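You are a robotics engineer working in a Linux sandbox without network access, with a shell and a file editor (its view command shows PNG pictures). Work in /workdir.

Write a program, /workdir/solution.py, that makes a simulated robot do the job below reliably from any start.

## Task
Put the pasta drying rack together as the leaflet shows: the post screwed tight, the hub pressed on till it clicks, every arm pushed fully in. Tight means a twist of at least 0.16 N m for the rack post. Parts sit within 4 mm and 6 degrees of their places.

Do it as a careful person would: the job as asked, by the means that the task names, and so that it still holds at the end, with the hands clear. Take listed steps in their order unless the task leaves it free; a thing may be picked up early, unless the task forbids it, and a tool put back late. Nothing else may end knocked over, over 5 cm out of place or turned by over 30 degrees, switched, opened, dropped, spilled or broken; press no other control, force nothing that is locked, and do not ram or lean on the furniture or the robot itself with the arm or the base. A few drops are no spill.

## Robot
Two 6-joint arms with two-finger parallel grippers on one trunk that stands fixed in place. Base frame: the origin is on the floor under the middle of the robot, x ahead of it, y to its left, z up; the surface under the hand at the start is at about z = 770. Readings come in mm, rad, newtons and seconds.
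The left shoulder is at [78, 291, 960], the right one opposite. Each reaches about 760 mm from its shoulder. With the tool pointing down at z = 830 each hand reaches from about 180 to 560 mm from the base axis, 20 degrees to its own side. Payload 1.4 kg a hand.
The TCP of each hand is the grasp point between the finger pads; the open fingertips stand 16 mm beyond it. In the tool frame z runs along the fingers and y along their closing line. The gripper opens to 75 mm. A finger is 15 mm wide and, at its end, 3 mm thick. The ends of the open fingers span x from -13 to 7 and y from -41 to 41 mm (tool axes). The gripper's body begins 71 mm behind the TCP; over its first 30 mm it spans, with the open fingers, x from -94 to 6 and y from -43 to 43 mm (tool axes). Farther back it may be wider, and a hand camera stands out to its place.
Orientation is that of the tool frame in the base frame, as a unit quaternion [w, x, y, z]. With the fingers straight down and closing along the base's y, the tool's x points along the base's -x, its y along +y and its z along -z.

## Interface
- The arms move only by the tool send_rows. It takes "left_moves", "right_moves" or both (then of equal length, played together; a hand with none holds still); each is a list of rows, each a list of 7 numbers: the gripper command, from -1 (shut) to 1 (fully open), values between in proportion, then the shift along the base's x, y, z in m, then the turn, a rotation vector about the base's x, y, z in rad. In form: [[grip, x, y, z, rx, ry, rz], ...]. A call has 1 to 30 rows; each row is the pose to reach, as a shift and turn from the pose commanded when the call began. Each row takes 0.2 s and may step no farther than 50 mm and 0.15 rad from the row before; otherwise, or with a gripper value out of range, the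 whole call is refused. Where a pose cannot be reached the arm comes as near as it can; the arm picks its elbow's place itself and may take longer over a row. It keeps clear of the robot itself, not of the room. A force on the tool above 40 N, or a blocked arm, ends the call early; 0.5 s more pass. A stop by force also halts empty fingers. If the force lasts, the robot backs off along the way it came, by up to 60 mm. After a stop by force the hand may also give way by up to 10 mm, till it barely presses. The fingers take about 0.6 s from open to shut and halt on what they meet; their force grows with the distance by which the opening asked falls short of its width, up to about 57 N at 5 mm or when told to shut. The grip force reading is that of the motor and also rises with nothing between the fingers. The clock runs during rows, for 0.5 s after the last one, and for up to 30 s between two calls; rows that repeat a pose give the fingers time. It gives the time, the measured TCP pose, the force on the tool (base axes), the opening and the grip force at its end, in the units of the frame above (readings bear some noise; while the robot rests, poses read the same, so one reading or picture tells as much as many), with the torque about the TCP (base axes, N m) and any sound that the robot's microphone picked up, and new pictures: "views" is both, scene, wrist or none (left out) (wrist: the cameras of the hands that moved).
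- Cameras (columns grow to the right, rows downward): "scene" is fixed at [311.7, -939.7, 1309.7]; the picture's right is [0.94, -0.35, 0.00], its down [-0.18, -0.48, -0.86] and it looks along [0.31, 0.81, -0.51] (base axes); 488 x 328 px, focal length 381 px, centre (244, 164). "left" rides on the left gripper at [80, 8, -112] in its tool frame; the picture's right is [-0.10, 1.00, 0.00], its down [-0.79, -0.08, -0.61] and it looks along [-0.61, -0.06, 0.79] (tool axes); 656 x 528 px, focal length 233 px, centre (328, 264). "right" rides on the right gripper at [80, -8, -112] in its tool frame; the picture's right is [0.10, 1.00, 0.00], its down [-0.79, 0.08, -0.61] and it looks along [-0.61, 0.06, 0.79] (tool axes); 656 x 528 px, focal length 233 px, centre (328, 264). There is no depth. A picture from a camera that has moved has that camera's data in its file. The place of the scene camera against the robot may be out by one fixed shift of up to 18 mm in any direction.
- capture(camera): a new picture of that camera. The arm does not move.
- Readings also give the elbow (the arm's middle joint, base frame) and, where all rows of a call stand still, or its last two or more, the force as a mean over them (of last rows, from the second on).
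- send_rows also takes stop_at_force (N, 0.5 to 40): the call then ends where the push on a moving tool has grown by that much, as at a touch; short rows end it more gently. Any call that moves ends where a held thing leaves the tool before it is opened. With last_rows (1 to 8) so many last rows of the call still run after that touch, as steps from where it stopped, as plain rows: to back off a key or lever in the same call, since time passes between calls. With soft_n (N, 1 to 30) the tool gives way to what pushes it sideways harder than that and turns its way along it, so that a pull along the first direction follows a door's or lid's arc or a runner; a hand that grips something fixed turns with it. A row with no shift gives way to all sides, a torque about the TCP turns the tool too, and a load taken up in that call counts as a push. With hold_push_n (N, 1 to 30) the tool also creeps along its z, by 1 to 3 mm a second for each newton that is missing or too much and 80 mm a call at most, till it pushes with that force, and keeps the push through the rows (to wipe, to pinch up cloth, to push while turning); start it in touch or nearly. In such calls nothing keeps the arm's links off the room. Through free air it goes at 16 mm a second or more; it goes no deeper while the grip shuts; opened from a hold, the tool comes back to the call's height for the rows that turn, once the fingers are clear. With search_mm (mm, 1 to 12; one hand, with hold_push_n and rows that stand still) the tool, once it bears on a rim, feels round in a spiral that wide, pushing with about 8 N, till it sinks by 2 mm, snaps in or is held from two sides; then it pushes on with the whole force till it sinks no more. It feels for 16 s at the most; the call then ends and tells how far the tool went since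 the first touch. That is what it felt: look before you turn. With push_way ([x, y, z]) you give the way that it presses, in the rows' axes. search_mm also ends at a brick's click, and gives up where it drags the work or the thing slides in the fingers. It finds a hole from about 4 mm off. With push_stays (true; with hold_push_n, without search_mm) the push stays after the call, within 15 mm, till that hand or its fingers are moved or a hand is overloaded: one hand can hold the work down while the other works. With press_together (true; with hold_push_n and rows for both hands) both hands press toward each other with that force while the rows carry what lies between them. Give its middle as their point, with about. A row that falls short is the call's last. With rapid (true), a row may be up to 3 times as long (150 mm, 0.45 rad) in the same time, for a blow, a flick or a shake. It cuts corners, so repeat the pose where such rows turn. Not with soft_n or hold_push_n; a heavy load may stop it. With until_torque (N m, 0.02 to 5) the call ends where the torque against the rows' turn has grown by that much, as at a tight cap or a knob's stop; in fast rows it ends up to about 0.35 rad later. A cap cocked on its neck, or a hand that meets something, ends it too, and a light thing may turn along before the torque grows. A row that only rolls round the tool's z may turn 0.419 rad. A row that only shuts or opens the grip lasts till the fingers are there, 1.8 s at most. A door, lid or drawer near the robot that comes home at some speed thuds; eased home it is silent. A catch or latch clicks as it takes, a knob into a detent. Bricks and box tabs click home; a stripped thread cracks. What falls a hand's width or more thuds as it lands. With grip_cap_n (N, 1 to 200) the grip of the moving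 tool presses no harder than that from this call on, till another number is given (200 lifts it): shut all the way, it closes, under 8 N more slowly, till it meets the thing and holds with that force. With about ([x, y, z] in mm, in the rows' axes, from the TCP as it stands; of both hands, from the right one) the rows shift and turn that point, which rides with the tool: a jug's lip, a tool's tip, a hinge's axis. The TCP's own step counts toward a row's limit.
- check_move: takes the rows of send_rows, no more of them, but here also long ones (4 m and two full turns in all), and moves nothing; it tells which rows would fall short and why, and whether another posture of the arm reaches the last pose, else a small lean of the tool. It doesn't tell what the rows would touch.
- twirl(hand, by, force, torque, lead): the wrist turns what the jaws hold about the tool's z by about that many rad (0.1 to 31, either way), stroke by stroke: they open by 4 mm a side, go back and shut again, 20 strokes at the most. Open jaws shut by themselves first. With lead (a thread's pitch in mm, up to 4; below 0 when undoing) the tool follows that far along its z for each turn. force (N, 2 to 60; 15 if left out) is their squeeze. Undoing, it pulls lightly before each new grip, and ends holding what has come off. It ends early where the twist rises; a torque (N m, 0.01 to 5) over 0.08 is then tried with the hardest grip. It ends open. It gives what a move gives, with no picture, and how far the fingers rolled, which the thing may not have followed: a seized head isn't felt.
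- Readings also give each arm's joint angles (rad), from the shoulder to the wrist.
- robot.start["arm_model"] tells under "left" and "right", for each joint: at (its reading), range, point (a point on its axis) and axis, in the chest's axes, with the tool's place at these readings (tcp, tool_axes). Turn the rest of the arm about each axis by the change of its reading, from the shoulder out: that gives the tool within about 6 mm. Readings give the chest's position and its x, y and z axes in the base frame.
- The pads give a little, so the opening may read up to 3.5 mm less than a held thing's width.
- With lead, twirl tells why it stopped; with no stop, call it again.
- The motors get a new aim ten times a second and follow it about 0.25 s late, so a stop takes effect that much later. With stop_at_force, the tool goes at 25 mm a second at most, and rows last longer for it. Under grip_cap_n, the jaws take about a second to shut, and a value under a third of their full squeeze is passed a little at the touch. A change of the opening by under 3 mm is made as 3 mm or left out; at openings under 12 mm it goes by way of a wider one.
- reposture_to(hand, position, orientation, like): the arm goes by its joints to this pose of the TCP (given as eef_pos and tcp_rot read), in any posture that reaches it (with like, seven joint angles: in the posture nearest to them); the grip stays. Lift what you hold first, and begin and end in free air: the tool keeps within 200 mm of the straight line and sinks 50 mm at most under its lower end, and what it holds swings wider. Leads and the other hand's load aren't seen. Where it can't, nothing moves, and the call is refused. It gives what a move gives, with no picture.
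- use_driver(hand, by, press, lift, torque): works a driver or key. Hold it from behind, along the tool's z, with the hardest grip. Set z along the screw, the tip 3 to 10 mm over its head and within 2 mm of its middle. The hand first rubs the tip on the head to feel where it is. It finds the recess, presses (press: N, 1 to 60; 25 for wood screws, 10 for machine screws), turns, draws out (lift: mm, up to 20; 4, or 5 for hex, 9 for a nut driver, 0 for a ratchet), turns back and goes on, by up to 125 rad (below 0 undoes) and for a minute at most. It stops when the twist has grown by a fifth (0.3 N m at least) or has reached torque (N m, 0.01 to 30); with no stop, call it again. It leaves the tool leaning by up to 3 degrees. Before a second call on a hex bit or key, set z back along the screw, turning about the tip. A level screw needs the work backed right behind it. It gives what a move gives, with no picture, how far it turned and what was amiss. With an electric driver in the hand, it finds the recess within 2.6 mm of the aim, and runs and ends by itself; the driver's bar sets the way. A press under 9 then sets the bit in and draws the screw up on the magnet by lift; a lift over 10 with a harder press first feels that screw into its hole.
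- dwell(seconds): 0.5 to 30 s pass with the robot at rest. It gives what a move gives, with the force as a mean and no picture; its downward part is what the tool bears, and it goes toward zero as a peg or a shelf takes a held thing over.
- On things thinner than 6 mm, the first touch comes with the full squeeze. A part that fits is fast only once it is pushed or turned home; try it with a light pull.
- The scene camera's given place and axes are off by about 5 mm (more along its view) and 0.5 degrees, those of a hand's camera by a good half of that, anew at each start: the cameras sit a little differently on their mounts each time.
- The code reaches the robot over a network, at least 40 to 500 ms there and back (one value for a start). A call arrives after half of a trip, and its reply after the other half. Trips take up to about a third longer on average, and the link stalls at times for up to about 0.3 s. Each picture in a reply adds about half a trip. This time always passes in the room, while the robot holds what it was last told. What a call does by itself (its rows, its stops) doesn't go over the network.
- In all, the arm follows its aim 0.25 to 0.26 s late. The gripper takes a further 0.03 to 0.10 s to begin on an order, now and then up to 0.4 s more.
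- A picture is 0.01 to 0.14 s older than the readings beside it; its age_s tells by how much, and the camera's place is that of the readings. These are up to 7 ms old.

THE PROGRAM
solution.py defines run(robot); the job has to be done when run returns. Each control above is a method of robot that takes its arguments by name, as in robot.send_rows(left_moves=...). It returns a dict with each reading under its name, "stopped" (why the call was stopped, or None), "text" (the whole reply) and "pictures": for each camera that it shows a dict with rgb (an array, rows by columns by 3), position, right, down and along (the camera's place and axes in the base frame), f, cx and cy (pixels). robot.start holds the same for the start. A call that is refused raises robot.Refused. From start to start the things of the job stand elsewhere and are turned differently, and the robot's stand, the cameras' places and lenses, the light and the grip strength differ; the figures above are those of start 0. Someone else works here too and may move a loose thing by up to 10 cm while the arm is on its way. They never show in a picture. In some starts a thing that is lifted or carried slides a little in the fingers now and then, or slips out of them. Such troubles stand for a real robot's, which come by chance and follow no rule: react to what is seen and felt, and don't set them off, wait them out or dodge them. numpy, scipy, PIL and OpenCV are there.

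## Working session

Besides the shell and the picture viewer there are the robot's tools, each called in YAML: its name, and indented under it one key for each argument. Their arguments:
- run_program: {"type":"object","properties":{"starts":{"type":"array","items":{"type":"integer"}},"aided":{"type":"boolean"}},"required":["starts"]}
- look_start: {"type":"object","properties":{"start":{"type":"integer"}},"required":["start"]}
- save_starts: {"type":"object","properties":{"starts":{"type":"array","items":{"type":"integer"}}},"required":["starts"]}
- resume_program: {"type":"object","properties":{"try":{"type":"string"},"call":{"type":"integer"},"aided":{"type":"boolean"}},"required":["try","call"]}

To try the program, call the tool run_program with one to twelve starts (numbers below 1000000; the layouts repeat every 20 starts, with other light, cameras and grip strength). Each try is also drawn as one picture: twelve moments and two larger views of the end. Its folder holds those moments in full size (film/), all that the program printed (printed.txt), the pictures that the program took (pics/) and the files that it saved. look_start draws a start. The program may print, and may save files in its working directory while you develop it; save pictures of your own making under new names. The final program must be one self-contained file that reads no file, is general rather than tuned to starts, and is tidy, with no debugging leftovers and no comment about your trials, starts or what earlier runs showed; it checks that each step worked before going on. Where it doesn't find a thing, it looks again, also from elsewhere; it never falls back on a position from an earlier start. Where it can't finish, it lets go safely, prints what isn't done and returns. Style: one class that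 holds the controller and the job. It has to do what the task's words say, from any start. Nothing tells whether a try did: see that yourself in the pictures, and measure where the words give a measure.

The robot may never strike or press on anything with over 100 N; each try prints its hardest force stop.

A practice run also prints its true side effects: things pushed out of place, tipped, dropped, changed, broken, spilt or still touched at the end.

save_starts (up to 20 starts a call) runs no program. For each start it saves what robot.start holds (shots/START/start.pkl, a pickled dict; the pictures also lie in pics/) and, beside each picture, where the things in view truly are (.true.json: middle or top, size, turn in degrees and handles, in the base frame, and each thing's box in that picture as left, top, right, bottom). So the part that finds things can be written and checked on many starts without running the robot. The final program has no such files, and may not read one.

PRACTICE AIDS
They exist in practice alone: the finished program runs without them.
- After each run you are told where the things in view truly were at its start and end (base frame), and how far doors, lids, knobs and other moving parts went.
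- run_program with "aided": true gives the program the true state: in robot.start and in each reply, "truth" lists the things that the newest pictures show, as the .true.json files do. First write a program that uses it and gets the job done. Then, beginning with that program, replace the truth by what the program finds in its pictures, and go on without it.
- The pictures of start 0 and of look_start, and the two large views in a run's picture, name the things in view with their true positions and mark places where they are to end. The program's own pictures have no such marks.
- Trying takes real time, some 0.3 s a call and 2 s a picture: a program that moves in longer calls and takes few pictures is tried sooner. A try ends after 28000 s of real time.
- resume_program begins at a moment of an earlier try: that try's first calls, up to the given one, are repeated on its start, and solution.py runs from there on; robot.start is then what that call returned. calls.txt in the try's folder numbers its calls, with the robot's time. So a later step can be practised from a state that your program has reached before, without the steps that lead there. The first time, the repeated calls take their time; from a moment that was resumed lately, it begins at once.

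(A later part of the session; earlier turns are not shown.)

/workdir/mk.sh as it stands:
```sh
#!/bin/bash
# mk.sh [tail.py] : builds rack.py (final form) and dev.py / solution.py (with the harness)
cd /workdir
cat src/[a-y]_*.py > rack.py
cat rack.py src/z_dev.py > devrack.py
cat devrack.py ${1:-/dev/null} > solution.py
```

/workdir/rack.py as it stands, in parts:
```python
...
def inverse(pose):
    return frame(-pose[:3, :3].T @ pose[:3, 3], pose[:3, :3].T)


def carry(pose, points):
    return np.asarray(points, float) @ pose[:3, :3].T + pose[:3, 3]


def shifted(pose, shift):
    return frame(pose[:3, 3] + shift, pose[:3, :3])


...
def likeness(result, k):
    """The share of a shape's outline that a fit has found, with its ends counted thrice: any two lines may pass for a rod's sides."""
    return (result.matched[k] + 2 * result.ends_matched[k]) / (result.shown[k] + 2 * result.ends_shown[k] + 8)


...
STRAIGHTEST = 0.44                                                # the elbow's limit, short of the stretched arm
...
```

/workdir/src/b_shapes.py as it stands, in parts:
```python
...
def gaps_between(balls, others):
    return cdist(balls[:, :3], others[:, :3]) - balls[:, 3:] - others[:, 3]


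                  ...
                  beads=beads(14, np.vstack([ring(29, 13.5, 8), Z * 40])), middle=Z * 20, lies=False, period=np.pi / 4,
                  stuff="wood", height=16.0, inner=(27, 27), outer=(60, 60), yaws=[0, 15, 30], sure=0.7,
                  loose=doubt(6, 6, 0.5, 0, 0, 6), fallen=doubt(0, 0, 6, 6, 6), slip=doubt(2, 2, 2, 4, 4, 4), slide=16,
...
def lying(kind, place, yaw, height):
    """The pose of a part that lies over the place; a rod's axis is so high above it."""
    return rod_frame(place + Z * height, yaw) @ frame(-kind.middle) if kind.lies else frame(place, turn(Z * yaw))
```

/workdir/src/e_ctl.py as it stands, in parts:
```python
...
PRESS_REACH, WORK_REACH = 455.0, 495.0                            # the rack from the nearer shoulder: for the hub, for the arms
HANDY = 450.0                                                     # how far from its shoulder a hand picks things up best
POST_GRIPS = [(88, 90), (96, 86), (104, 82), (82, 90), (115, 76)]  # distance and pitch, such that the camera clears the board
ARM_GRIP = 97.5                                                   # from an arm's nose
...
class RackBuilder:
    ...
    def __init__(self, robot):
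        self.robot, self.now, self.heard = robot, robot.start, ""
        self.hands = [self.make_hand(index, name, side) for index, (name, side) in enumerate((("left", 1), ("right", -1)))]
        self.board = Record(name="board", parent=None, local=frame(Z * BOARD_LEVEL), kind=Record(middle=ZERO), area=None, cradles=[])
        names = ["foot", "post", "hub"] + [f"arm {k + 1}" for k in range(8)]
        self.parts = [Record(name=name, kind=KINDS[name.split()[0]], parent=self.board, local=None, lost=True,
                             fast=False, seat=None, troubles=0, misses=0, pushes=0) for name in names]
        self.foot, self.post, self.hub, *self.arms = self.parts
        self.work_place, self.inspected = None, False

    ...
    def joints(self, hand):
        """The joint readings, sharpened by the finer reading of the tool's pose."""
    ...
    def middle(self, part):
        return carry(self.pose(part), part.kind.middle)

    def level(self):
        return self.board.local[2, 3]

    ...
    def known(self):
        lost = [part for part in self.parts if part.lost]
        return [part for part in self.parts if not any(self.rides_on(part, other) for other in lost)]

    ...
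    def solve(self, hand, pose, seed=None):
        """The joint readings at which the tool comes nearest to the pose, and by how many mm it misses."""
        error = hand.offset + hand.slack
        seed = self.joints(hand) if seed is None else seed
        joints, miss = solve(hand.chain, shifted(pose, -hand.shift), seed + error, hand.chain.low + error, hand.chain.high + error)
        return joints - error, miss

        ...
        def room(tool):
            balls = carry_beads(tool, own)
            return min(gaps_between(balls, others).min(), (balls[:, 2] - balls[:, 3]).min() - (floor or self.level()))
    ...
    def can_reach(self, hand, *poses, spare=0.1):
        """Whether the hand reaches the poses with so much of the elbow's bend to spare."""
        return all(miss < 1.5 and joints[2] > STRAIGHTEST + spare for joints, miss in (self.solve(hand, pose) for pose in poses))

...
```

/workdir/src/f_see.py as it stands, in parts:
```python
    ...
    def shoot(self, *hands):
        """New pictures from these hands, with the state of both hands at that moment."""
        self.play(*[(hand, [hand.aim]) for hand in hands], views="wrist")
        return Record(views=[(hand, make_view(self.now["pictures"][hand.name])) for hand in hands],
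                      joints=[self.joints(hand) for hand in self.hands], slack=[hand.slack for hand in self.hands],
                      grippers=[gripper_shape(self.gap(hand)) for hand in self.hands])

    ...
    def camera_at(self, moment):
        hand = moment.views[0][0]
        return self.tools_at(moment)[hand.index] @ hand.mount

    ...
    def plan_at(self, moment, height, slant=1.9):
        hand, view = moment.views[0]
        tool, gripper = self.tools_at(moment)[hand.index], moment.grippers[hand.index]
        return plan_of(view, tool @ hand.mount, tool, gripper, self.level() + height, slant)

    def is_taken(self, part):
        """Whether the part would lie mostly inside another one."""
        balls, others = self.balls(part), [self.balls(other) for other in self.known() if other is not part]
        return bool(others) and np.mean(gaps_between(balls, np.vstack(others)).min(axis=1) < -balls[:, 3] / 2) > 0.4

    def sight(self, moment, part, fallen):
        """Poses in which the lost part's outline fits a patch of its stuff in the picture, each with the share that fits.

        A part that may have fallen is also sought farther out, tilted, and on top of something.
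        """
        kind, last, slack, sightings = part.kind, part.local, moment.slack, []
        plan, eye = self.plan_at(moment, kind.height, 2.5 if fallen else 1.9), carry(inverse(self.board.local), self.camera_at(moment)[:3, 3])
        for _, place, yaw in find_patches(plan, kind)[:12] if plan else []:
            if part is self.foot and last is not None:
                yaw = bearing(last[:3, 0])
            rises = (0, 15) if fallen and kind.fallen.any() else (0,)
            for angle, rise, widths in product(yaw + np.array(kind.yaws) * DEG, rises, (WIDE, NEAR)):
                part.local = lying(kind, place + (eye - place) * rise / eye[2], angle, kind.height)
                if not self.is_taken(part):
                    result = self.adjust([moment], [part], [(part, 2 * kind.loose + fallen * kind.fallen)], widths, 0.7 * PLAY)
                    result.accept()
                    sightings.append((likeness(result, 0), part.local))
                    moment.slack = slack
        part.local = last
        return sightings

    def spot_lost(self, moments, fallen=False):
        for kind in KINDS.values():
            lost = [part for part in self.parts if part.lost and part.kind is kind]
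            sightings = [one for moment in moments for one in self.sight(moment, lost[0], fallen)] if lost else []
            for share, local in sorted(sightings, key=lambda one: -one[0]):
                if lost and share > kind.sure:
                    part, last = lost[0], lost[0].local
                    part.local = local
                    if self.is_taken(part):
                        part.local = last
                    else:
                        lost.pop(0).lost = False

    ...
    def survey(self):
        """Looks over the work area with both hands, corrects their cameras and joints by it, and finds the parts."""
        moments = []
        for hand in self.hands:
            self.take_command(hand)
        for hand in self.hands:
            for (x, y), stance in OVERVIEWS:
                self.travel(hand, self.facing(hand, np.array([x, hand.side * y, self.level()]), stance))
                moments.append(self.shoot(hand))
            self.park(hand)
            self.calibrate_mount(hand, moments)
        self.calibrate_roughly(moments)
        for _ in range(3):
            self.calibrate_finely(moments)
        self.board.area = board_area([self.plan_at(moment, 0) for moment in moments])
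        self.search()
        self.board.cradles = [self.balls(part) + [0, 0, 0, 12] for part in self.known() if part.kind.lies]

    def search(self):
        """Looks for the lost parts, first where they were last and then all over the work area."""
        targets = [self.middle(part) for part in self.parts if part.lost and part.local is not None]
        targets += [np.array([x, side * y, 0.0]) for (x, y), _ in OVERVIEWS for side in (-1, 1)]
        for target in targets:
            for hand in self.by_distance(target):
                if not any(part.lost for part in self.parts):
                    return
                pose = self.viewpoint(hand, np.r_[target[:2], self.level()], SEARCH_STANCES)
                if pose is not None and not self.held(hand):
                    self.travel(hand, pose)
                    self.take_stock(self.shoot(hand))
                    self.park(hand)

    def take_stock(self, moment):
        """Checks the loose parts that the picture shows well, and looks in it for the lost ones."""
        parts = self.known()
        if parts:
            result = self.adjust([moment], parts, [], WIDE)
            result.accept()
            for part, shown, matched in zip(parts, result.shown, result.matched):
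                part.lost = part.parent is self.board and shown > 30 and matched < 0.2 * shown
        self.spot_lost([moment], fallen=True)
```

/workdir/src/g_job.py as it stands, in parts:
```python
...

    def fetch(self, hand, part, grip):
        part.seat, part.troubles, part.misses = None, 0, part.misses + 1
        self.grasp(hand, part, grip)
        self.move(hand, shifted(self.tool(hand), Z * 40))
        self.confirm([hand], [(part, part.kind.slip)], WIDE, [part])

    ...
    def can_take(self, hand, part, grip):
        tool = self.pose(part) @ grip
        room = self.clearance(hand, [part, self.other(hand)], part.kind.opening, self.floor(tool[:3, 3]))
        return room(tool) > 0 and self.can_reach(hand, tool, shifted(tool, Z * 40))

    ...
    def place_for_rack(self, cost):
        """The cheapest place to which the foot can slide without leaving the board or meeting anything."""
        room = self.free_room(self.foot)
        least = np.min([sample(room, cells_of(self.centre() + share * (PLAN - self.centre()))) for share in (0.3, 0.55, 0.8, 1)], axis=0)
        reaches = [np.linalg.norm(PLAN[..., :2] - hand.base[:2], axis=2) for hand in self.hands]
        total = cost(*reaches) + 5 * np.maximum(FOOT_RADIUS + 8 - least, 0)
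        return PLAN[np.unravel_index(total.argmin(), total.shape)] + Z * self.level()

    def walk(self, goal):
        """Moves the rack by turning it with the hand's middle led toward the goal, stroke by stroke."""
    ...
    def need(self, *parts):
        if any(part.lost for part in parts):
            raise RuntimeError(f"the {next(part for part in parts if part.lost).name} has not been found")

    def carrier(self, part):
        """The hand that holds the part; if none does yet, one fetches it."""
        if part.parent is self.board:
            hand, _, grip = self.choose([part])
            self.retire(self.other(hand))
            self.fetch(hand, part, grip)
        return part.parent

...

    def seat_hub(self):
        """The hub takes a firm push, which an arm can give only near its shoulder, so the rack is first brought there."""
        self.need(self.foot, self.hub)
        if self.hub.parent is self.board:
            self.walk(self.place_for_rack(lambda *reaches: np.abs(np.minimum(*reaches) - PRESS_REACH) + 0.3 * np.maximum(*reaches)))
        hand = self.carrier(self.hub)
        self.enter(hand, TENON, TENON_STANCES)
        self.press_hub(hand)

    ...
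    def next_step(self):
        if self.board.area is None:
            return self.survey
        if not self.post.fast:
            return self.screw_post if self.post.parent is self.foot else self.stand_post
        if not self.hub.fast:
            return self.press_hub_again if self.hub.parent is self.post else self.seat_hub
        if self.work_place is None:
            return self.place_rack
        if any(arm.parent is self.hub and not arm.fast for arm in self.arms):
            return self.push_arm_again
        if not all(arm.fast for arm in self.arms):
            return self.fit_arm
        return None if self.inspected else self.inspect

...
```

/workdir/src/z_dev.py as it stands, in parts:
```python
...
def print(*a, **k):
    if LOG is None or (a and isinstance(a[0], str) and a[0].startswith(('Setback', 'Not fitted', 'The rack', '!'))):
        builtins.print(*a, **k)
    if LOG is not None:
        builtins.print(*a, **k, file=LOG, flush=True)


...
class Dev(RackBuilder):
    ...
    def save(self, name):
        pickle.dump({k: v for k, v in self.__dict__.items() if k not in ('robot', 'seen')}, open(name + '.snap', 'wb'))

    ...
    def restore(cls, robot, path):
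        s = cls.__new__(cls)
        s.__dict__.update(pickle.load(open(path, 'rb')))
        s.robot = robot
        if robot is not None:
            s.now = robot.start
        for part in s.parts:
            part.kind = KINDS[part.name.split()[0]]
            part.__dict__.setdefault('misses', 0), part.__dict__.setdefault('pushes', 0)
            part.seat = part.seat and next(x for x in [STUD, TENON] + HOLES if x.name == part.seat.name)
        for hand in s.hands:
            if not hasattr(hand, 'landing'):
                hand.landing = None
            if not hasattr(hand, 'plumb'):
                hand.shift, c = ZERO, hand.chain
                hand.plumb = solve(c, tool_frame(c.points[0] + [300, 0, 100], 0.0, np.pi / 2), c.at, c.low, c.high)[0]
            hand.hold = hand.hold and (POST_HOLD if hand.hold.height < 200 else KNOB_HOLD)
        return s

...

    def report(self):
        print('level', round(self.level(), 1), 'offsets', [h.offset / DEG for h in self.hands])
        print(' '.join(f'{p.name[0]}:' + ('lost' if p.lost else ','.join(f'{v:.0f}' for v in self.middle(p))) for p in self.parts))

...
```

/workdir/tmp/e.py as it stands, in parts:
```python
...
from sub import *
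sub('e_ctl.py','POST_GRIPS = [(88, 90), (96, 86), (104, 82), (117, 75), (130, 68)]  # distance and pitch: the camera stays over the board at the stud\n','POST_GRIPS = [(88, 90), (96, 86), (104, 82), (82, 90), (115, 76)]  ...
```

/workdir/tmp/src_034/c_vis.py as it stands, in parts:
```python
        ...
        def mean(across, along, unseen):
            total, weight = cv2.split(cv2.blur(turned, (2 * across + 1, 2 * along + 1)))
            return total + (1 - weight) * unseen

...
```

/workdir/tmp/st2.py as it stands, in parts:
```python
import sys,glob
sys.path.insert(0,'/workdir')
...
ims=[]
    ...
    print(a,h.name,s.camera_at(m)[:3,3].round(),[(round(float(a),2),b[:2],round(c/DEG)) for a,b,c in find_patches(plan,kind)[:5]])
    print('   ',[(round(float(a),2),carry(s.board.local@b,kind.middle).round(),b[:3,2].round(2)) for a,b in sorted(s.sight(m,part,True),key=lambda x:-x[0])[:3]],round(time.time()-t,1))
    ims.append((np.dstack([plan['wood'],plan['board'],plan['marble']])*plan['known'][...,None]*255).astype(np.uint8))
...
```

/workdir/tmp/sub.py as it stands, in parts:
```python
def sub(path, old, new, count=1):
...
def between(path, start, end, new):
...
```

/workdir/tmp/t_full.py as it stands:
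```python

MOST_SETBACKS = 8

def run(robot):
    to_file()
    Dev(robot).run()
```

View /workdir/tmp/a.png

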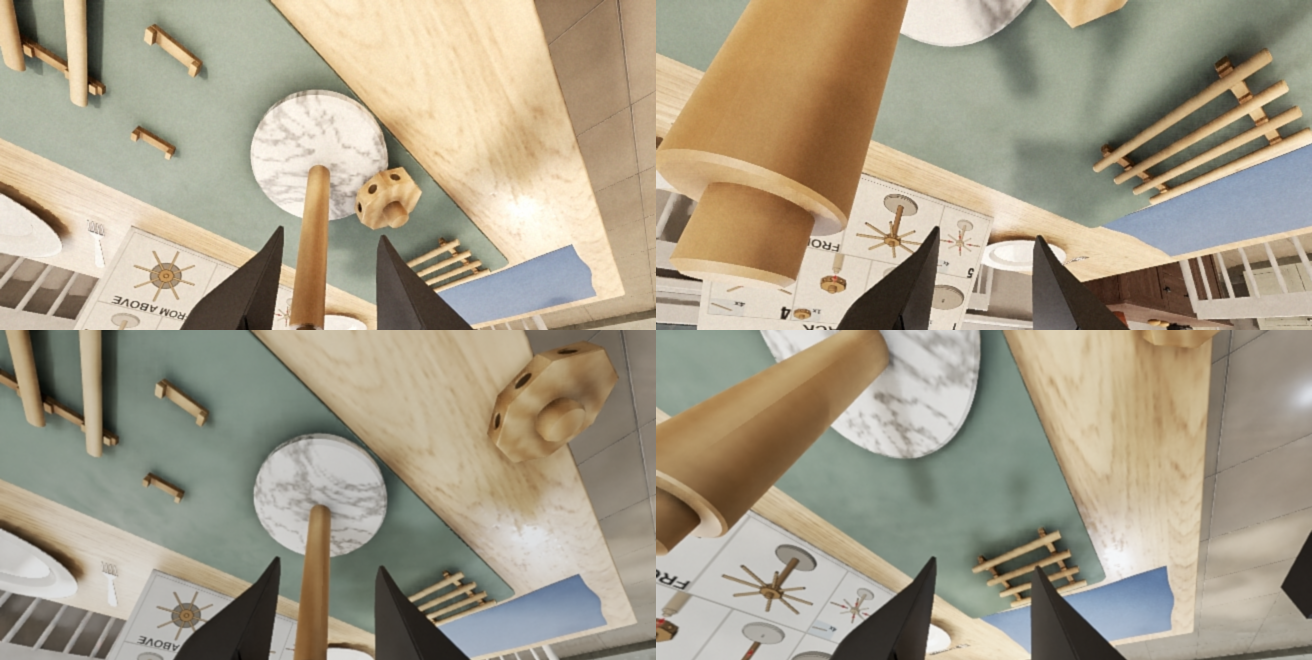

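```bash
cd /workdir && python3 - <<'E'
import sys; sys.path.insert(0,'/workdir/tmp')
from sub import *
sub('e_ctl.py','POST_GRIPS = [(88, 90), (96, 86), (104, 82), (82, 90), (115, 76)]  # distance','POST_GRIPS = [(88, 90), (96, 86), (102, 82), (98, 82), (101, 80)]  # distance')
sub('e_ctl.py','''        """Whether the hand reaches the poses with so much of the elbow's bend to spare."""
        return all(miss < 1.5 and joints[2] > STRAIGHTEST + spare for joints, miss in (self.solve(hand, pose) for pose in poses))''',
'''        """Whether the hand reaches the poses with so much to spare before the elbow is stretched or the wrist bent fully back."""
        solutions = (self.solve(hand, pose) for pose in poses)
        return all(miss < 1.5 and min((joints - hand.chain.low)[2:4]) >= spare for joints, miss in solutions)''')
sub('g_job.py','''        return room(tool) > 0 and self.can_reach(hand, tool, shifted(tool, Z * 40))''',
'''        return room(tool) > 0 and self.can_reach(hand, tool) and self.solve(hand, shifted(tool, Z * 40))[1] < 1.5''')
between('g_job.py','''    def seat_hub(self):''','''        hand = self.carrier(self.hub)''','''    def bring_rack_near(self):
        """The hub takes a firm push, which an arm can give only near its shoulder."""
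        self.need(self.foot)
        goal = self.place_for_rack(lambda *reaches: np.abs(np.minimum(*reaches) - PRESS_REACH) + 0.3 * np.maximum(*reaches))
        self.walk(goal)
        self.press_place = goal

    def seat_hub(self):
        self.need(self.foot, self.hub)
''')
sub('g_job.py','''        if not self.hub.fast:
            return self.press_hub_again''','''        if self.press_place is None:
            return self.bring_rack_near
        if not self.hub.fast:
            return self.press_hub_again''')
sub('e_ctl.py','self.work_place, self.inspected = None, False','self.press_place, self.work_place, self.inspected = None, None, False')
sub('g_job.py','for share in (0.3, 0.55, 0.8, 1)]','for share in np.linspace(0.2, 1, 6)]')
sub('b_shapes.py','yaws=[0, 15, 30], sure=0.7,','yaws=[0, 15, 30], sure=0.78,')
between('f_see.py','''    def is_taken(self, part):''','''    def sight(''','''    def is_taken(self, part, eye):
        """Whether the part would lie mostly inside another one, or be just one of its own kind as the eye sees it."""
        balls = self.balls(part)
        inside = np.zeros(len(balls), bool)
        for other in self.known():
            others = self.balls(other)
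            if other.kind is part.kind and other.parent is self.board:
                others[:, :3] = eye + (others[:, :3] - eye) * (balls[:, 2].mean() - eye[2]) / (others[:, 2:3] - eye[2])
            inside |= gaps_between(balls, others).min(axis=1) < -balls[:, 3] / 2
        return inside.mean() > 0.4

''')
sub('f_see.py','''        kind, last, slack, sightings = part.kind, part.local, moment.slack, []
        plan, eye = self.plan_at(moment, kind.height, 2.5 if fallen else 1.9), carry(inverse(self.board.local), self.camera_at(moment)[:3, 3])
''','''        kind, last, slack, sightings = part.kind, part.local, moment.slack, []
        plan, eye = self.plan_at(moment, kind.height, 2.5 if fallen else 1.9), self.camera_at(moment)[:3, 3]
''')
sub('f_see.py','''                part.local = lying(kind, place + (eye - place) * rise / eye[2], angle, kind.height)
                if not self.is_taken(part):''','''                ray = eye - Z * self.level() - place
                part.local = lying(kind, place + ray * rise / ray[2], angle, kind.height)
                if not self.is_taken(part, eye):''')
sub('f_see.py','sightings.append((likeness(result, 0), part.local))','sightings.append((likeness(result, 0), part.local, eye))')
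sub('f_see.py','for share, local in sorted(sightings','for share, local, eye in sorted(sightings')
sub('f_see.py','if self.is_taken(part):','if self.is_taken(part, eye):')
sub('f_see.py','each with the share that fits.','each with the share that fits and the eye.')
sub('f_see.py','''        self.search()
        self.board.cradles''','''        self.search(fallen=False)
        self.board.cradles''')
sub('f_see.py','def search(self):','def search(self, fallen):')
sub('f_see.py','self.take_stock(self.shoot(hand))','self.take_stock(self.shoot(hand), fallen)')
sub('f_see.py','def take_stock(self, moment):','def take_stock(self, moment, fallen):')
sub('f_see.py','self.spot_lost([moment], fallen=True)','self.spot_lost([moment], fallen)')
sub('g_job.py','            self.search()','            self.search(fallen=True)')
sub('z_dev.py','''        for hand in s.hands:
            if not hasattr(hand, 'landing'):''','''        s.__dict__.setdefault('press_place', None)
        for hand in s.hands:
            if not hasattr(hand, 'landing'):''')
sub('z_dev.py','''    def report(self):''','''    def take_stock(self, moment, fallen):
        self.moment = moment
        self.save(f's{self.n:04d}')
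        del self.moment
        super().take_stock(moment, fallen)
        print(f'  [{self.n}] stock', ' '.join(f'{p.name[0]}:' + ('lost' if p.lost else ','.join(f'{v:.0f}' for v in self.middle(p))) for p in self.parts))

    def report(self):''')
import re
t=open('/workdir/tmp/drop_base.py').read()
a=t.index('    def take_stock'); b=t.index('    def fetch')
open('/workdir/tmp/drop_base.py','w').write(t[:a]+t[b:])
t=open('/workdir/tmp/st2.py').read().replace('for a,b in sorted(s.sight','for a,b,_ in sorted(s.sight')
open('/workdir/tmp/st2.py','w').write(t)
E
./mk.sh tmp/t_full.py; python3 mock.py | grep -v "^  \[" | tail -25; cat sv.py
```

```text
== survey call 0 t 0.0 rack None
level 779.0 offsets [array([0, 0, 0, 0, 0, 0]), array([0, 0, 0, 0, 0, 0])]
f:638,-140,789 p:549,-327,800 h:510,32,799 a:520,-526,793 a:520,-481,793 a:520,-436,793 a:520,-391,793 a:520,109,793 a:520,154,793 a:520,199,793 a:520,244,793
== stand_post call 2 t 1.5 rack [638 -140 779]
== screw_post call 25 t 51.6 rack [638 -140 779]
== bring_rack_near call 102 t 248.9 rack [638 -140 779]
== seat_hub call 122 t 298.9 rack [489 -148 779]
== place_rack call 147 t 350.2 rack [489 -148 779]
== fit_arm call 166 t 397.7 rack [489 -52 779]
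== fit_arm call 202 t 463.7 rack [489 -52 779]
== fit_arm call 242 t 536.5 rack [489 -52 779]
== fit_arm call 282 t 609.3 rack [489 -52 779]
== fit_arm call 322 t 682.1 rack [489 -52 779]
== fit_arm call 362 t 756.1 rack [489 -52 779]
== fit_arm call 404 t 833.4 rack [489 -52 779]
== fit_arm call 446 t 910.9 rack [489 -52 779]
== inspect call 488 t 988.4 rack [489 -52 779]
The rack is put together.
sim 1005.6000000000023 pics 140 calls 496 cpu 12.937432050704956
"""sv.py : redo the surveys offline"""
import sys,glob,time,pickle
from devrack import *
from svd import put_truth
from multiprocessing import Pool
cv2.setNumThreads(1)
TRUE={}
for v in pickle.load(open('tmp/perview.pkl','rb')): TRUE.setdefault(v[0],[]).append(v[4])
def survey(f):
    s=Dev.restore(None,f); s.save=lambda n:0; ms=s.moments; out=f[5:16]
    put_truth(s); truth=[s.middle(p) for p in s.parts]
    for p in s.parts: p.lost=True; p.local=None
    t=time.process_time()
    def err():
        if f not in TRUE: return ''
        d=np.array([step_between(c,s.tools_at(m)[m.views[0][0].index]) for c,m in zip(TRUE[f],ms)])
        return f' {np.linalg.norm(d[:,:3],axis=1).max():.0f}/{np.linalg.norm(d[:,3:],axis=1).max()/DEG:.1f}'
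    RackBuilder.calibrate_roughly(s,ms); out+=err()
    log=[]; orig=s.sight
    def sight(m,p,a):
        r=orig(m,p,a)
        for sh,l in r:
            c=carry(s.board.local@l,p.kind.middle); d=min(length(c-x) for x,q in zip(truth,s.parts) if q.kind is p.kind)
            log.append((p.name.split()[0],d<22,sh))
        return r
    s.sight=sight
    for _ in range(2): s.calibrate_finely(ms); out+=err()+f' n={len(s.known())}'
    e=[min(length(s.middle(p)-x) for x,q in zip(truth,s.parts) if q.kind is p.kind) if not p.lost else -1 for p in s.parts]
    out+=f' lvl {s.level():.1f} err '+' '.join(f'{x:.0f}' for x in e)+' | '
    for k in KINDS:
        out+=f"{k[0]} {max([x[2] for x in log if x[0]==k and x[1]],default=0):.2f}/{max([x[2] for x in log if x[0]==k and not x[1]],default=0):.2f} "
    return out+f'sl {max(np.abs(m.slack).max() for m in ms)/DEG:.1f} '+f'cpu {time.process_time()-t:.0f}'
if __name__=='__main__':
    fs=sorted(f for a in sys.argv[1:] for f in glob.glob(f'runs/{a}*/survey.snap'))
    with Pool(2) as p:
        for o in p.imap(survey,fs): print(o)
```

```bash
cd /workdir && sed -i 's/for sh,l in r:/for sh,l,_ in r:/; s/for _ in range(2): s.calibrate_finely/for _ in range(3): s.calibrate_finely/' sv.py && sed -i 's/^from svd import put_truth/from svd import put_truth\nclass Dropper(Dev): pass/' sv.py && time OMP_NUM_THREADS=1 python3 sv.py 034 036 035 2>&1 | cut -c1-230
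```

```text
034_start29 n=10 n=10 n=10 lvl 780.6 err 2 1 2 2 2 2 4 2 6 4 -1 | f 0.96/0.25 p 0.88/0.58 h 0.91/0.51 a 0.93/0.76 sl 0.2 cpu 42
034_start30 n=11 n=11 n=11 lvl 780.3 err 2 1 2 2 2 2 2 1 5 2 10 | f 0.94/0.00 p 0.93/0.57 h 0.90/0.45 a 0.93/0.66 sl 0.3 cpu 31
034_start31 n=11 n=11 n=11 lvl 780.2 err 2 0 2 3 2 2 2 2 2 5 8 | f 0.88/0.29 p 0.92/0.52 h 0.90/0.50 a 0.92/0.60 sl 0.3 cpu 35
034_start32 n=11 n=11 n=11 lvl 780.3 err 2 1 2 3 2 3 2 3 4 6 9 | f 0.92/0.24 p 0.90/0.58 h 0.86/0.39 a 0.92/0.61 sl 0.3 cpu 35
034_start33 n=11 n=11 n=11 lvl 780.5 err 2 1 1 5 1 1 1 7 7 1 5 | f 0.93/0.21 p 0.82/0.70 h 0.90/0.45 a 0.91/0.63 sl 0.2 cpu 35
034_start34 n=11 n=11 n=11 lvl 780.1 err 2 1 1 1 1 1 2 2 2 11 6 | f 0.94/0.25 p 0.91/0.61 h 0.91/0.47 a 0.93/0.71 sl 0.3 cpu 35
034_start35 n=9 n=11 n=11 lvl 780.2 err 2 0 2 2 2 2 2 2 4 7 4 | f 0.89/0.81 p 0.92/0.64 h 0.88/0.42 a 0.92/0.70 sl 0.3 cpu 44
034_start36 n=11 n=11 n=11 lvl 779.5 err 3 2 2 2 3 2 2 2 3 11 12 | f 0.89/0.78 p 0.94/0.54 h 0.91/0.50 a 0.93/0.63 sl 0.3 cpu 37
034_start37 n=11 n=11 n=11 lvl 780.2 err 2 1 2 2 2 2 3 2 2 9 10 | f 0.93/0.22 p 0.91/0.61 h 0.90/0.52 a 0.93/0.67 sl 0.4 cpu 35
034_start38 n=11 n=11 n=11 lvl 780.9 err 2 1 2 2 2 2 2 1 2 1 4 | f 0.92/0.29 p 0.89/0.67 h 0.92/0.39 a 0.93/0.59 sl 0.2 cpu 36
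034_start39 n=11 n=11 n=11 lvl 781.0 err 2 2 3 3 3 3 3 7 3 3 2 | f 0.95/0.32 p 0.90/0.76 h 0.90/0.44 a 0.93/0.66 sl 0.4 cpu 35
034_start40 n=11 n=11 n=11 lvl 780.7 err 2 2 2 2 2 2 2 2 5 4 2 | f 0.93/0.26 p 0.89/0.59 h 0.87/0.44 a 0.93/0.77 sl 0.4 cpu 35
035_start0/ n=11 n=11 n=11 lvl 780.4 err 2 3 2 2 2 5 2 2 7 2 4 | f 0.95/0.20 p 0.90/0.53 h 0.87/0.46 a 0.93/0.77 sl 0.4 cpu 35
035_start1/ n=11 n=11 n=11 lvl 779.9 err 2 1 2 1 2 1 2 1 2 10 9 | f 0.94/0.28 p 0.91/0.60 h 0.91/0.53 a 0.93/0.66 sl 0.3 cpu 36
035_start2/ n=11 n=11 n=11 lvl 780.9 err 2 0 2 4 2 2 2 5 2 8 5 | f 0.91/0.21 p 0.92/0.55 h 0.92/0.46 a 0.92/0.63 sl 0.3 cpu 35
035_start3/ n=11 n=11 n=11 lvl 781.5 err 3 1 3 6 3 3 6 3 3 7 4 | f 0.88/0.23 p 0.92/0.58 h 0.89/0.41 a 0.93/0.57 sl 0.2 cpu 33
035_start4/ n=11 n=11 n=11 lvl 779.7 err 1 2 2 2 6 2 2 2 2 2 8 | f 0.92/0.25 p 0.91/0.60 h 0.88/0.39 a 0.93/0.62 sl 0.4 cpu 35
035_start5/ n=11 n=11 n=11 lvl 780.7 err 2 1 2 2 5 2 2 2 3 3 5 | f 0.84/0.81 p 0.87/0.59 h 0.90/0.56 a 0.93/0.65 sl 0.2 cpu 32
035_start6/ n=11 n=11 n=11 lvl 779.8 err 2 0 2 2 2 2 2 9 3 4 4 | f 0.97/0.83 p 0.92/0.61 h 0.89/0.38 a 0.93/0.70 sl 0.4 cpu 32
035_start7/ n=11 n=11 n=11 lvl 779.4 err 1 1 1 1 3 1 1 1 4 7 3 | f 0.93/0.83 p 0.89/0.65 h 0.91/0.38 a 0.92/0.59 sl 0.2 cpu 32
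036_start17 n=11 n=10 n=11 lvl 780.6 err 2 2 2 2 3 2 2 2 3 3 2 | f 0.92/0.21 p 0.90/0.54 h 0.90/0.43 a 0.93/0.61 sl 0.4 cpu 38
036_start25 n=11 n=11 n=11 lvl 780.7 err 2 2 2 2 2 2 2 5 7 5 2 | f 0.91/0.75 p 0.88/0.61 h 0.90/0.41 a 0.93/0.60 sl 0.2 cpu 33
036_start29 n=10 n=10 n=10 lvl 780.2 err 1 1 1 2 2 2 2 4 5 6 -1 | f 0.96/0.23 p 0.89/0.60 h 0.91/0.46 a 0.92/0.74 sl 0.2 cpu 43
036_start31 n=11 n=11 n=11 lvl 779.8 err 1 1 2 1 2 3 2 2 2 5 8 | f 0.91/0.24 p 0.92/0.52 h 0.88/0.46 a 0.91/0.62 sl 0.2 cpu 34
036_start35 n=10 n=11 n=11 lvl 780.8 err 2 1 2 2 2 2 3 2 5 8 4 | f 0.89/0.83 p 0.92/0.48 h 0.89/0.41 a 0.93/0.62 sl 0.3 cpu 39
036_start9/ n=11 n=11 n=11 lvl 780.6 err 2 2 2 2 2 4 4 2 2 4 2 | f 0.64/0.71 p 0.92/0.59 h 0.92/0.48 a 0.93/0.65 sl 0.3 cpu 33
real	7m48.268s
user	15m23.154s
sys	0m4.736s
```

```bash
cd /workdir && ./mk.sh tmp/t_full.py
```

```text
(no output)
```

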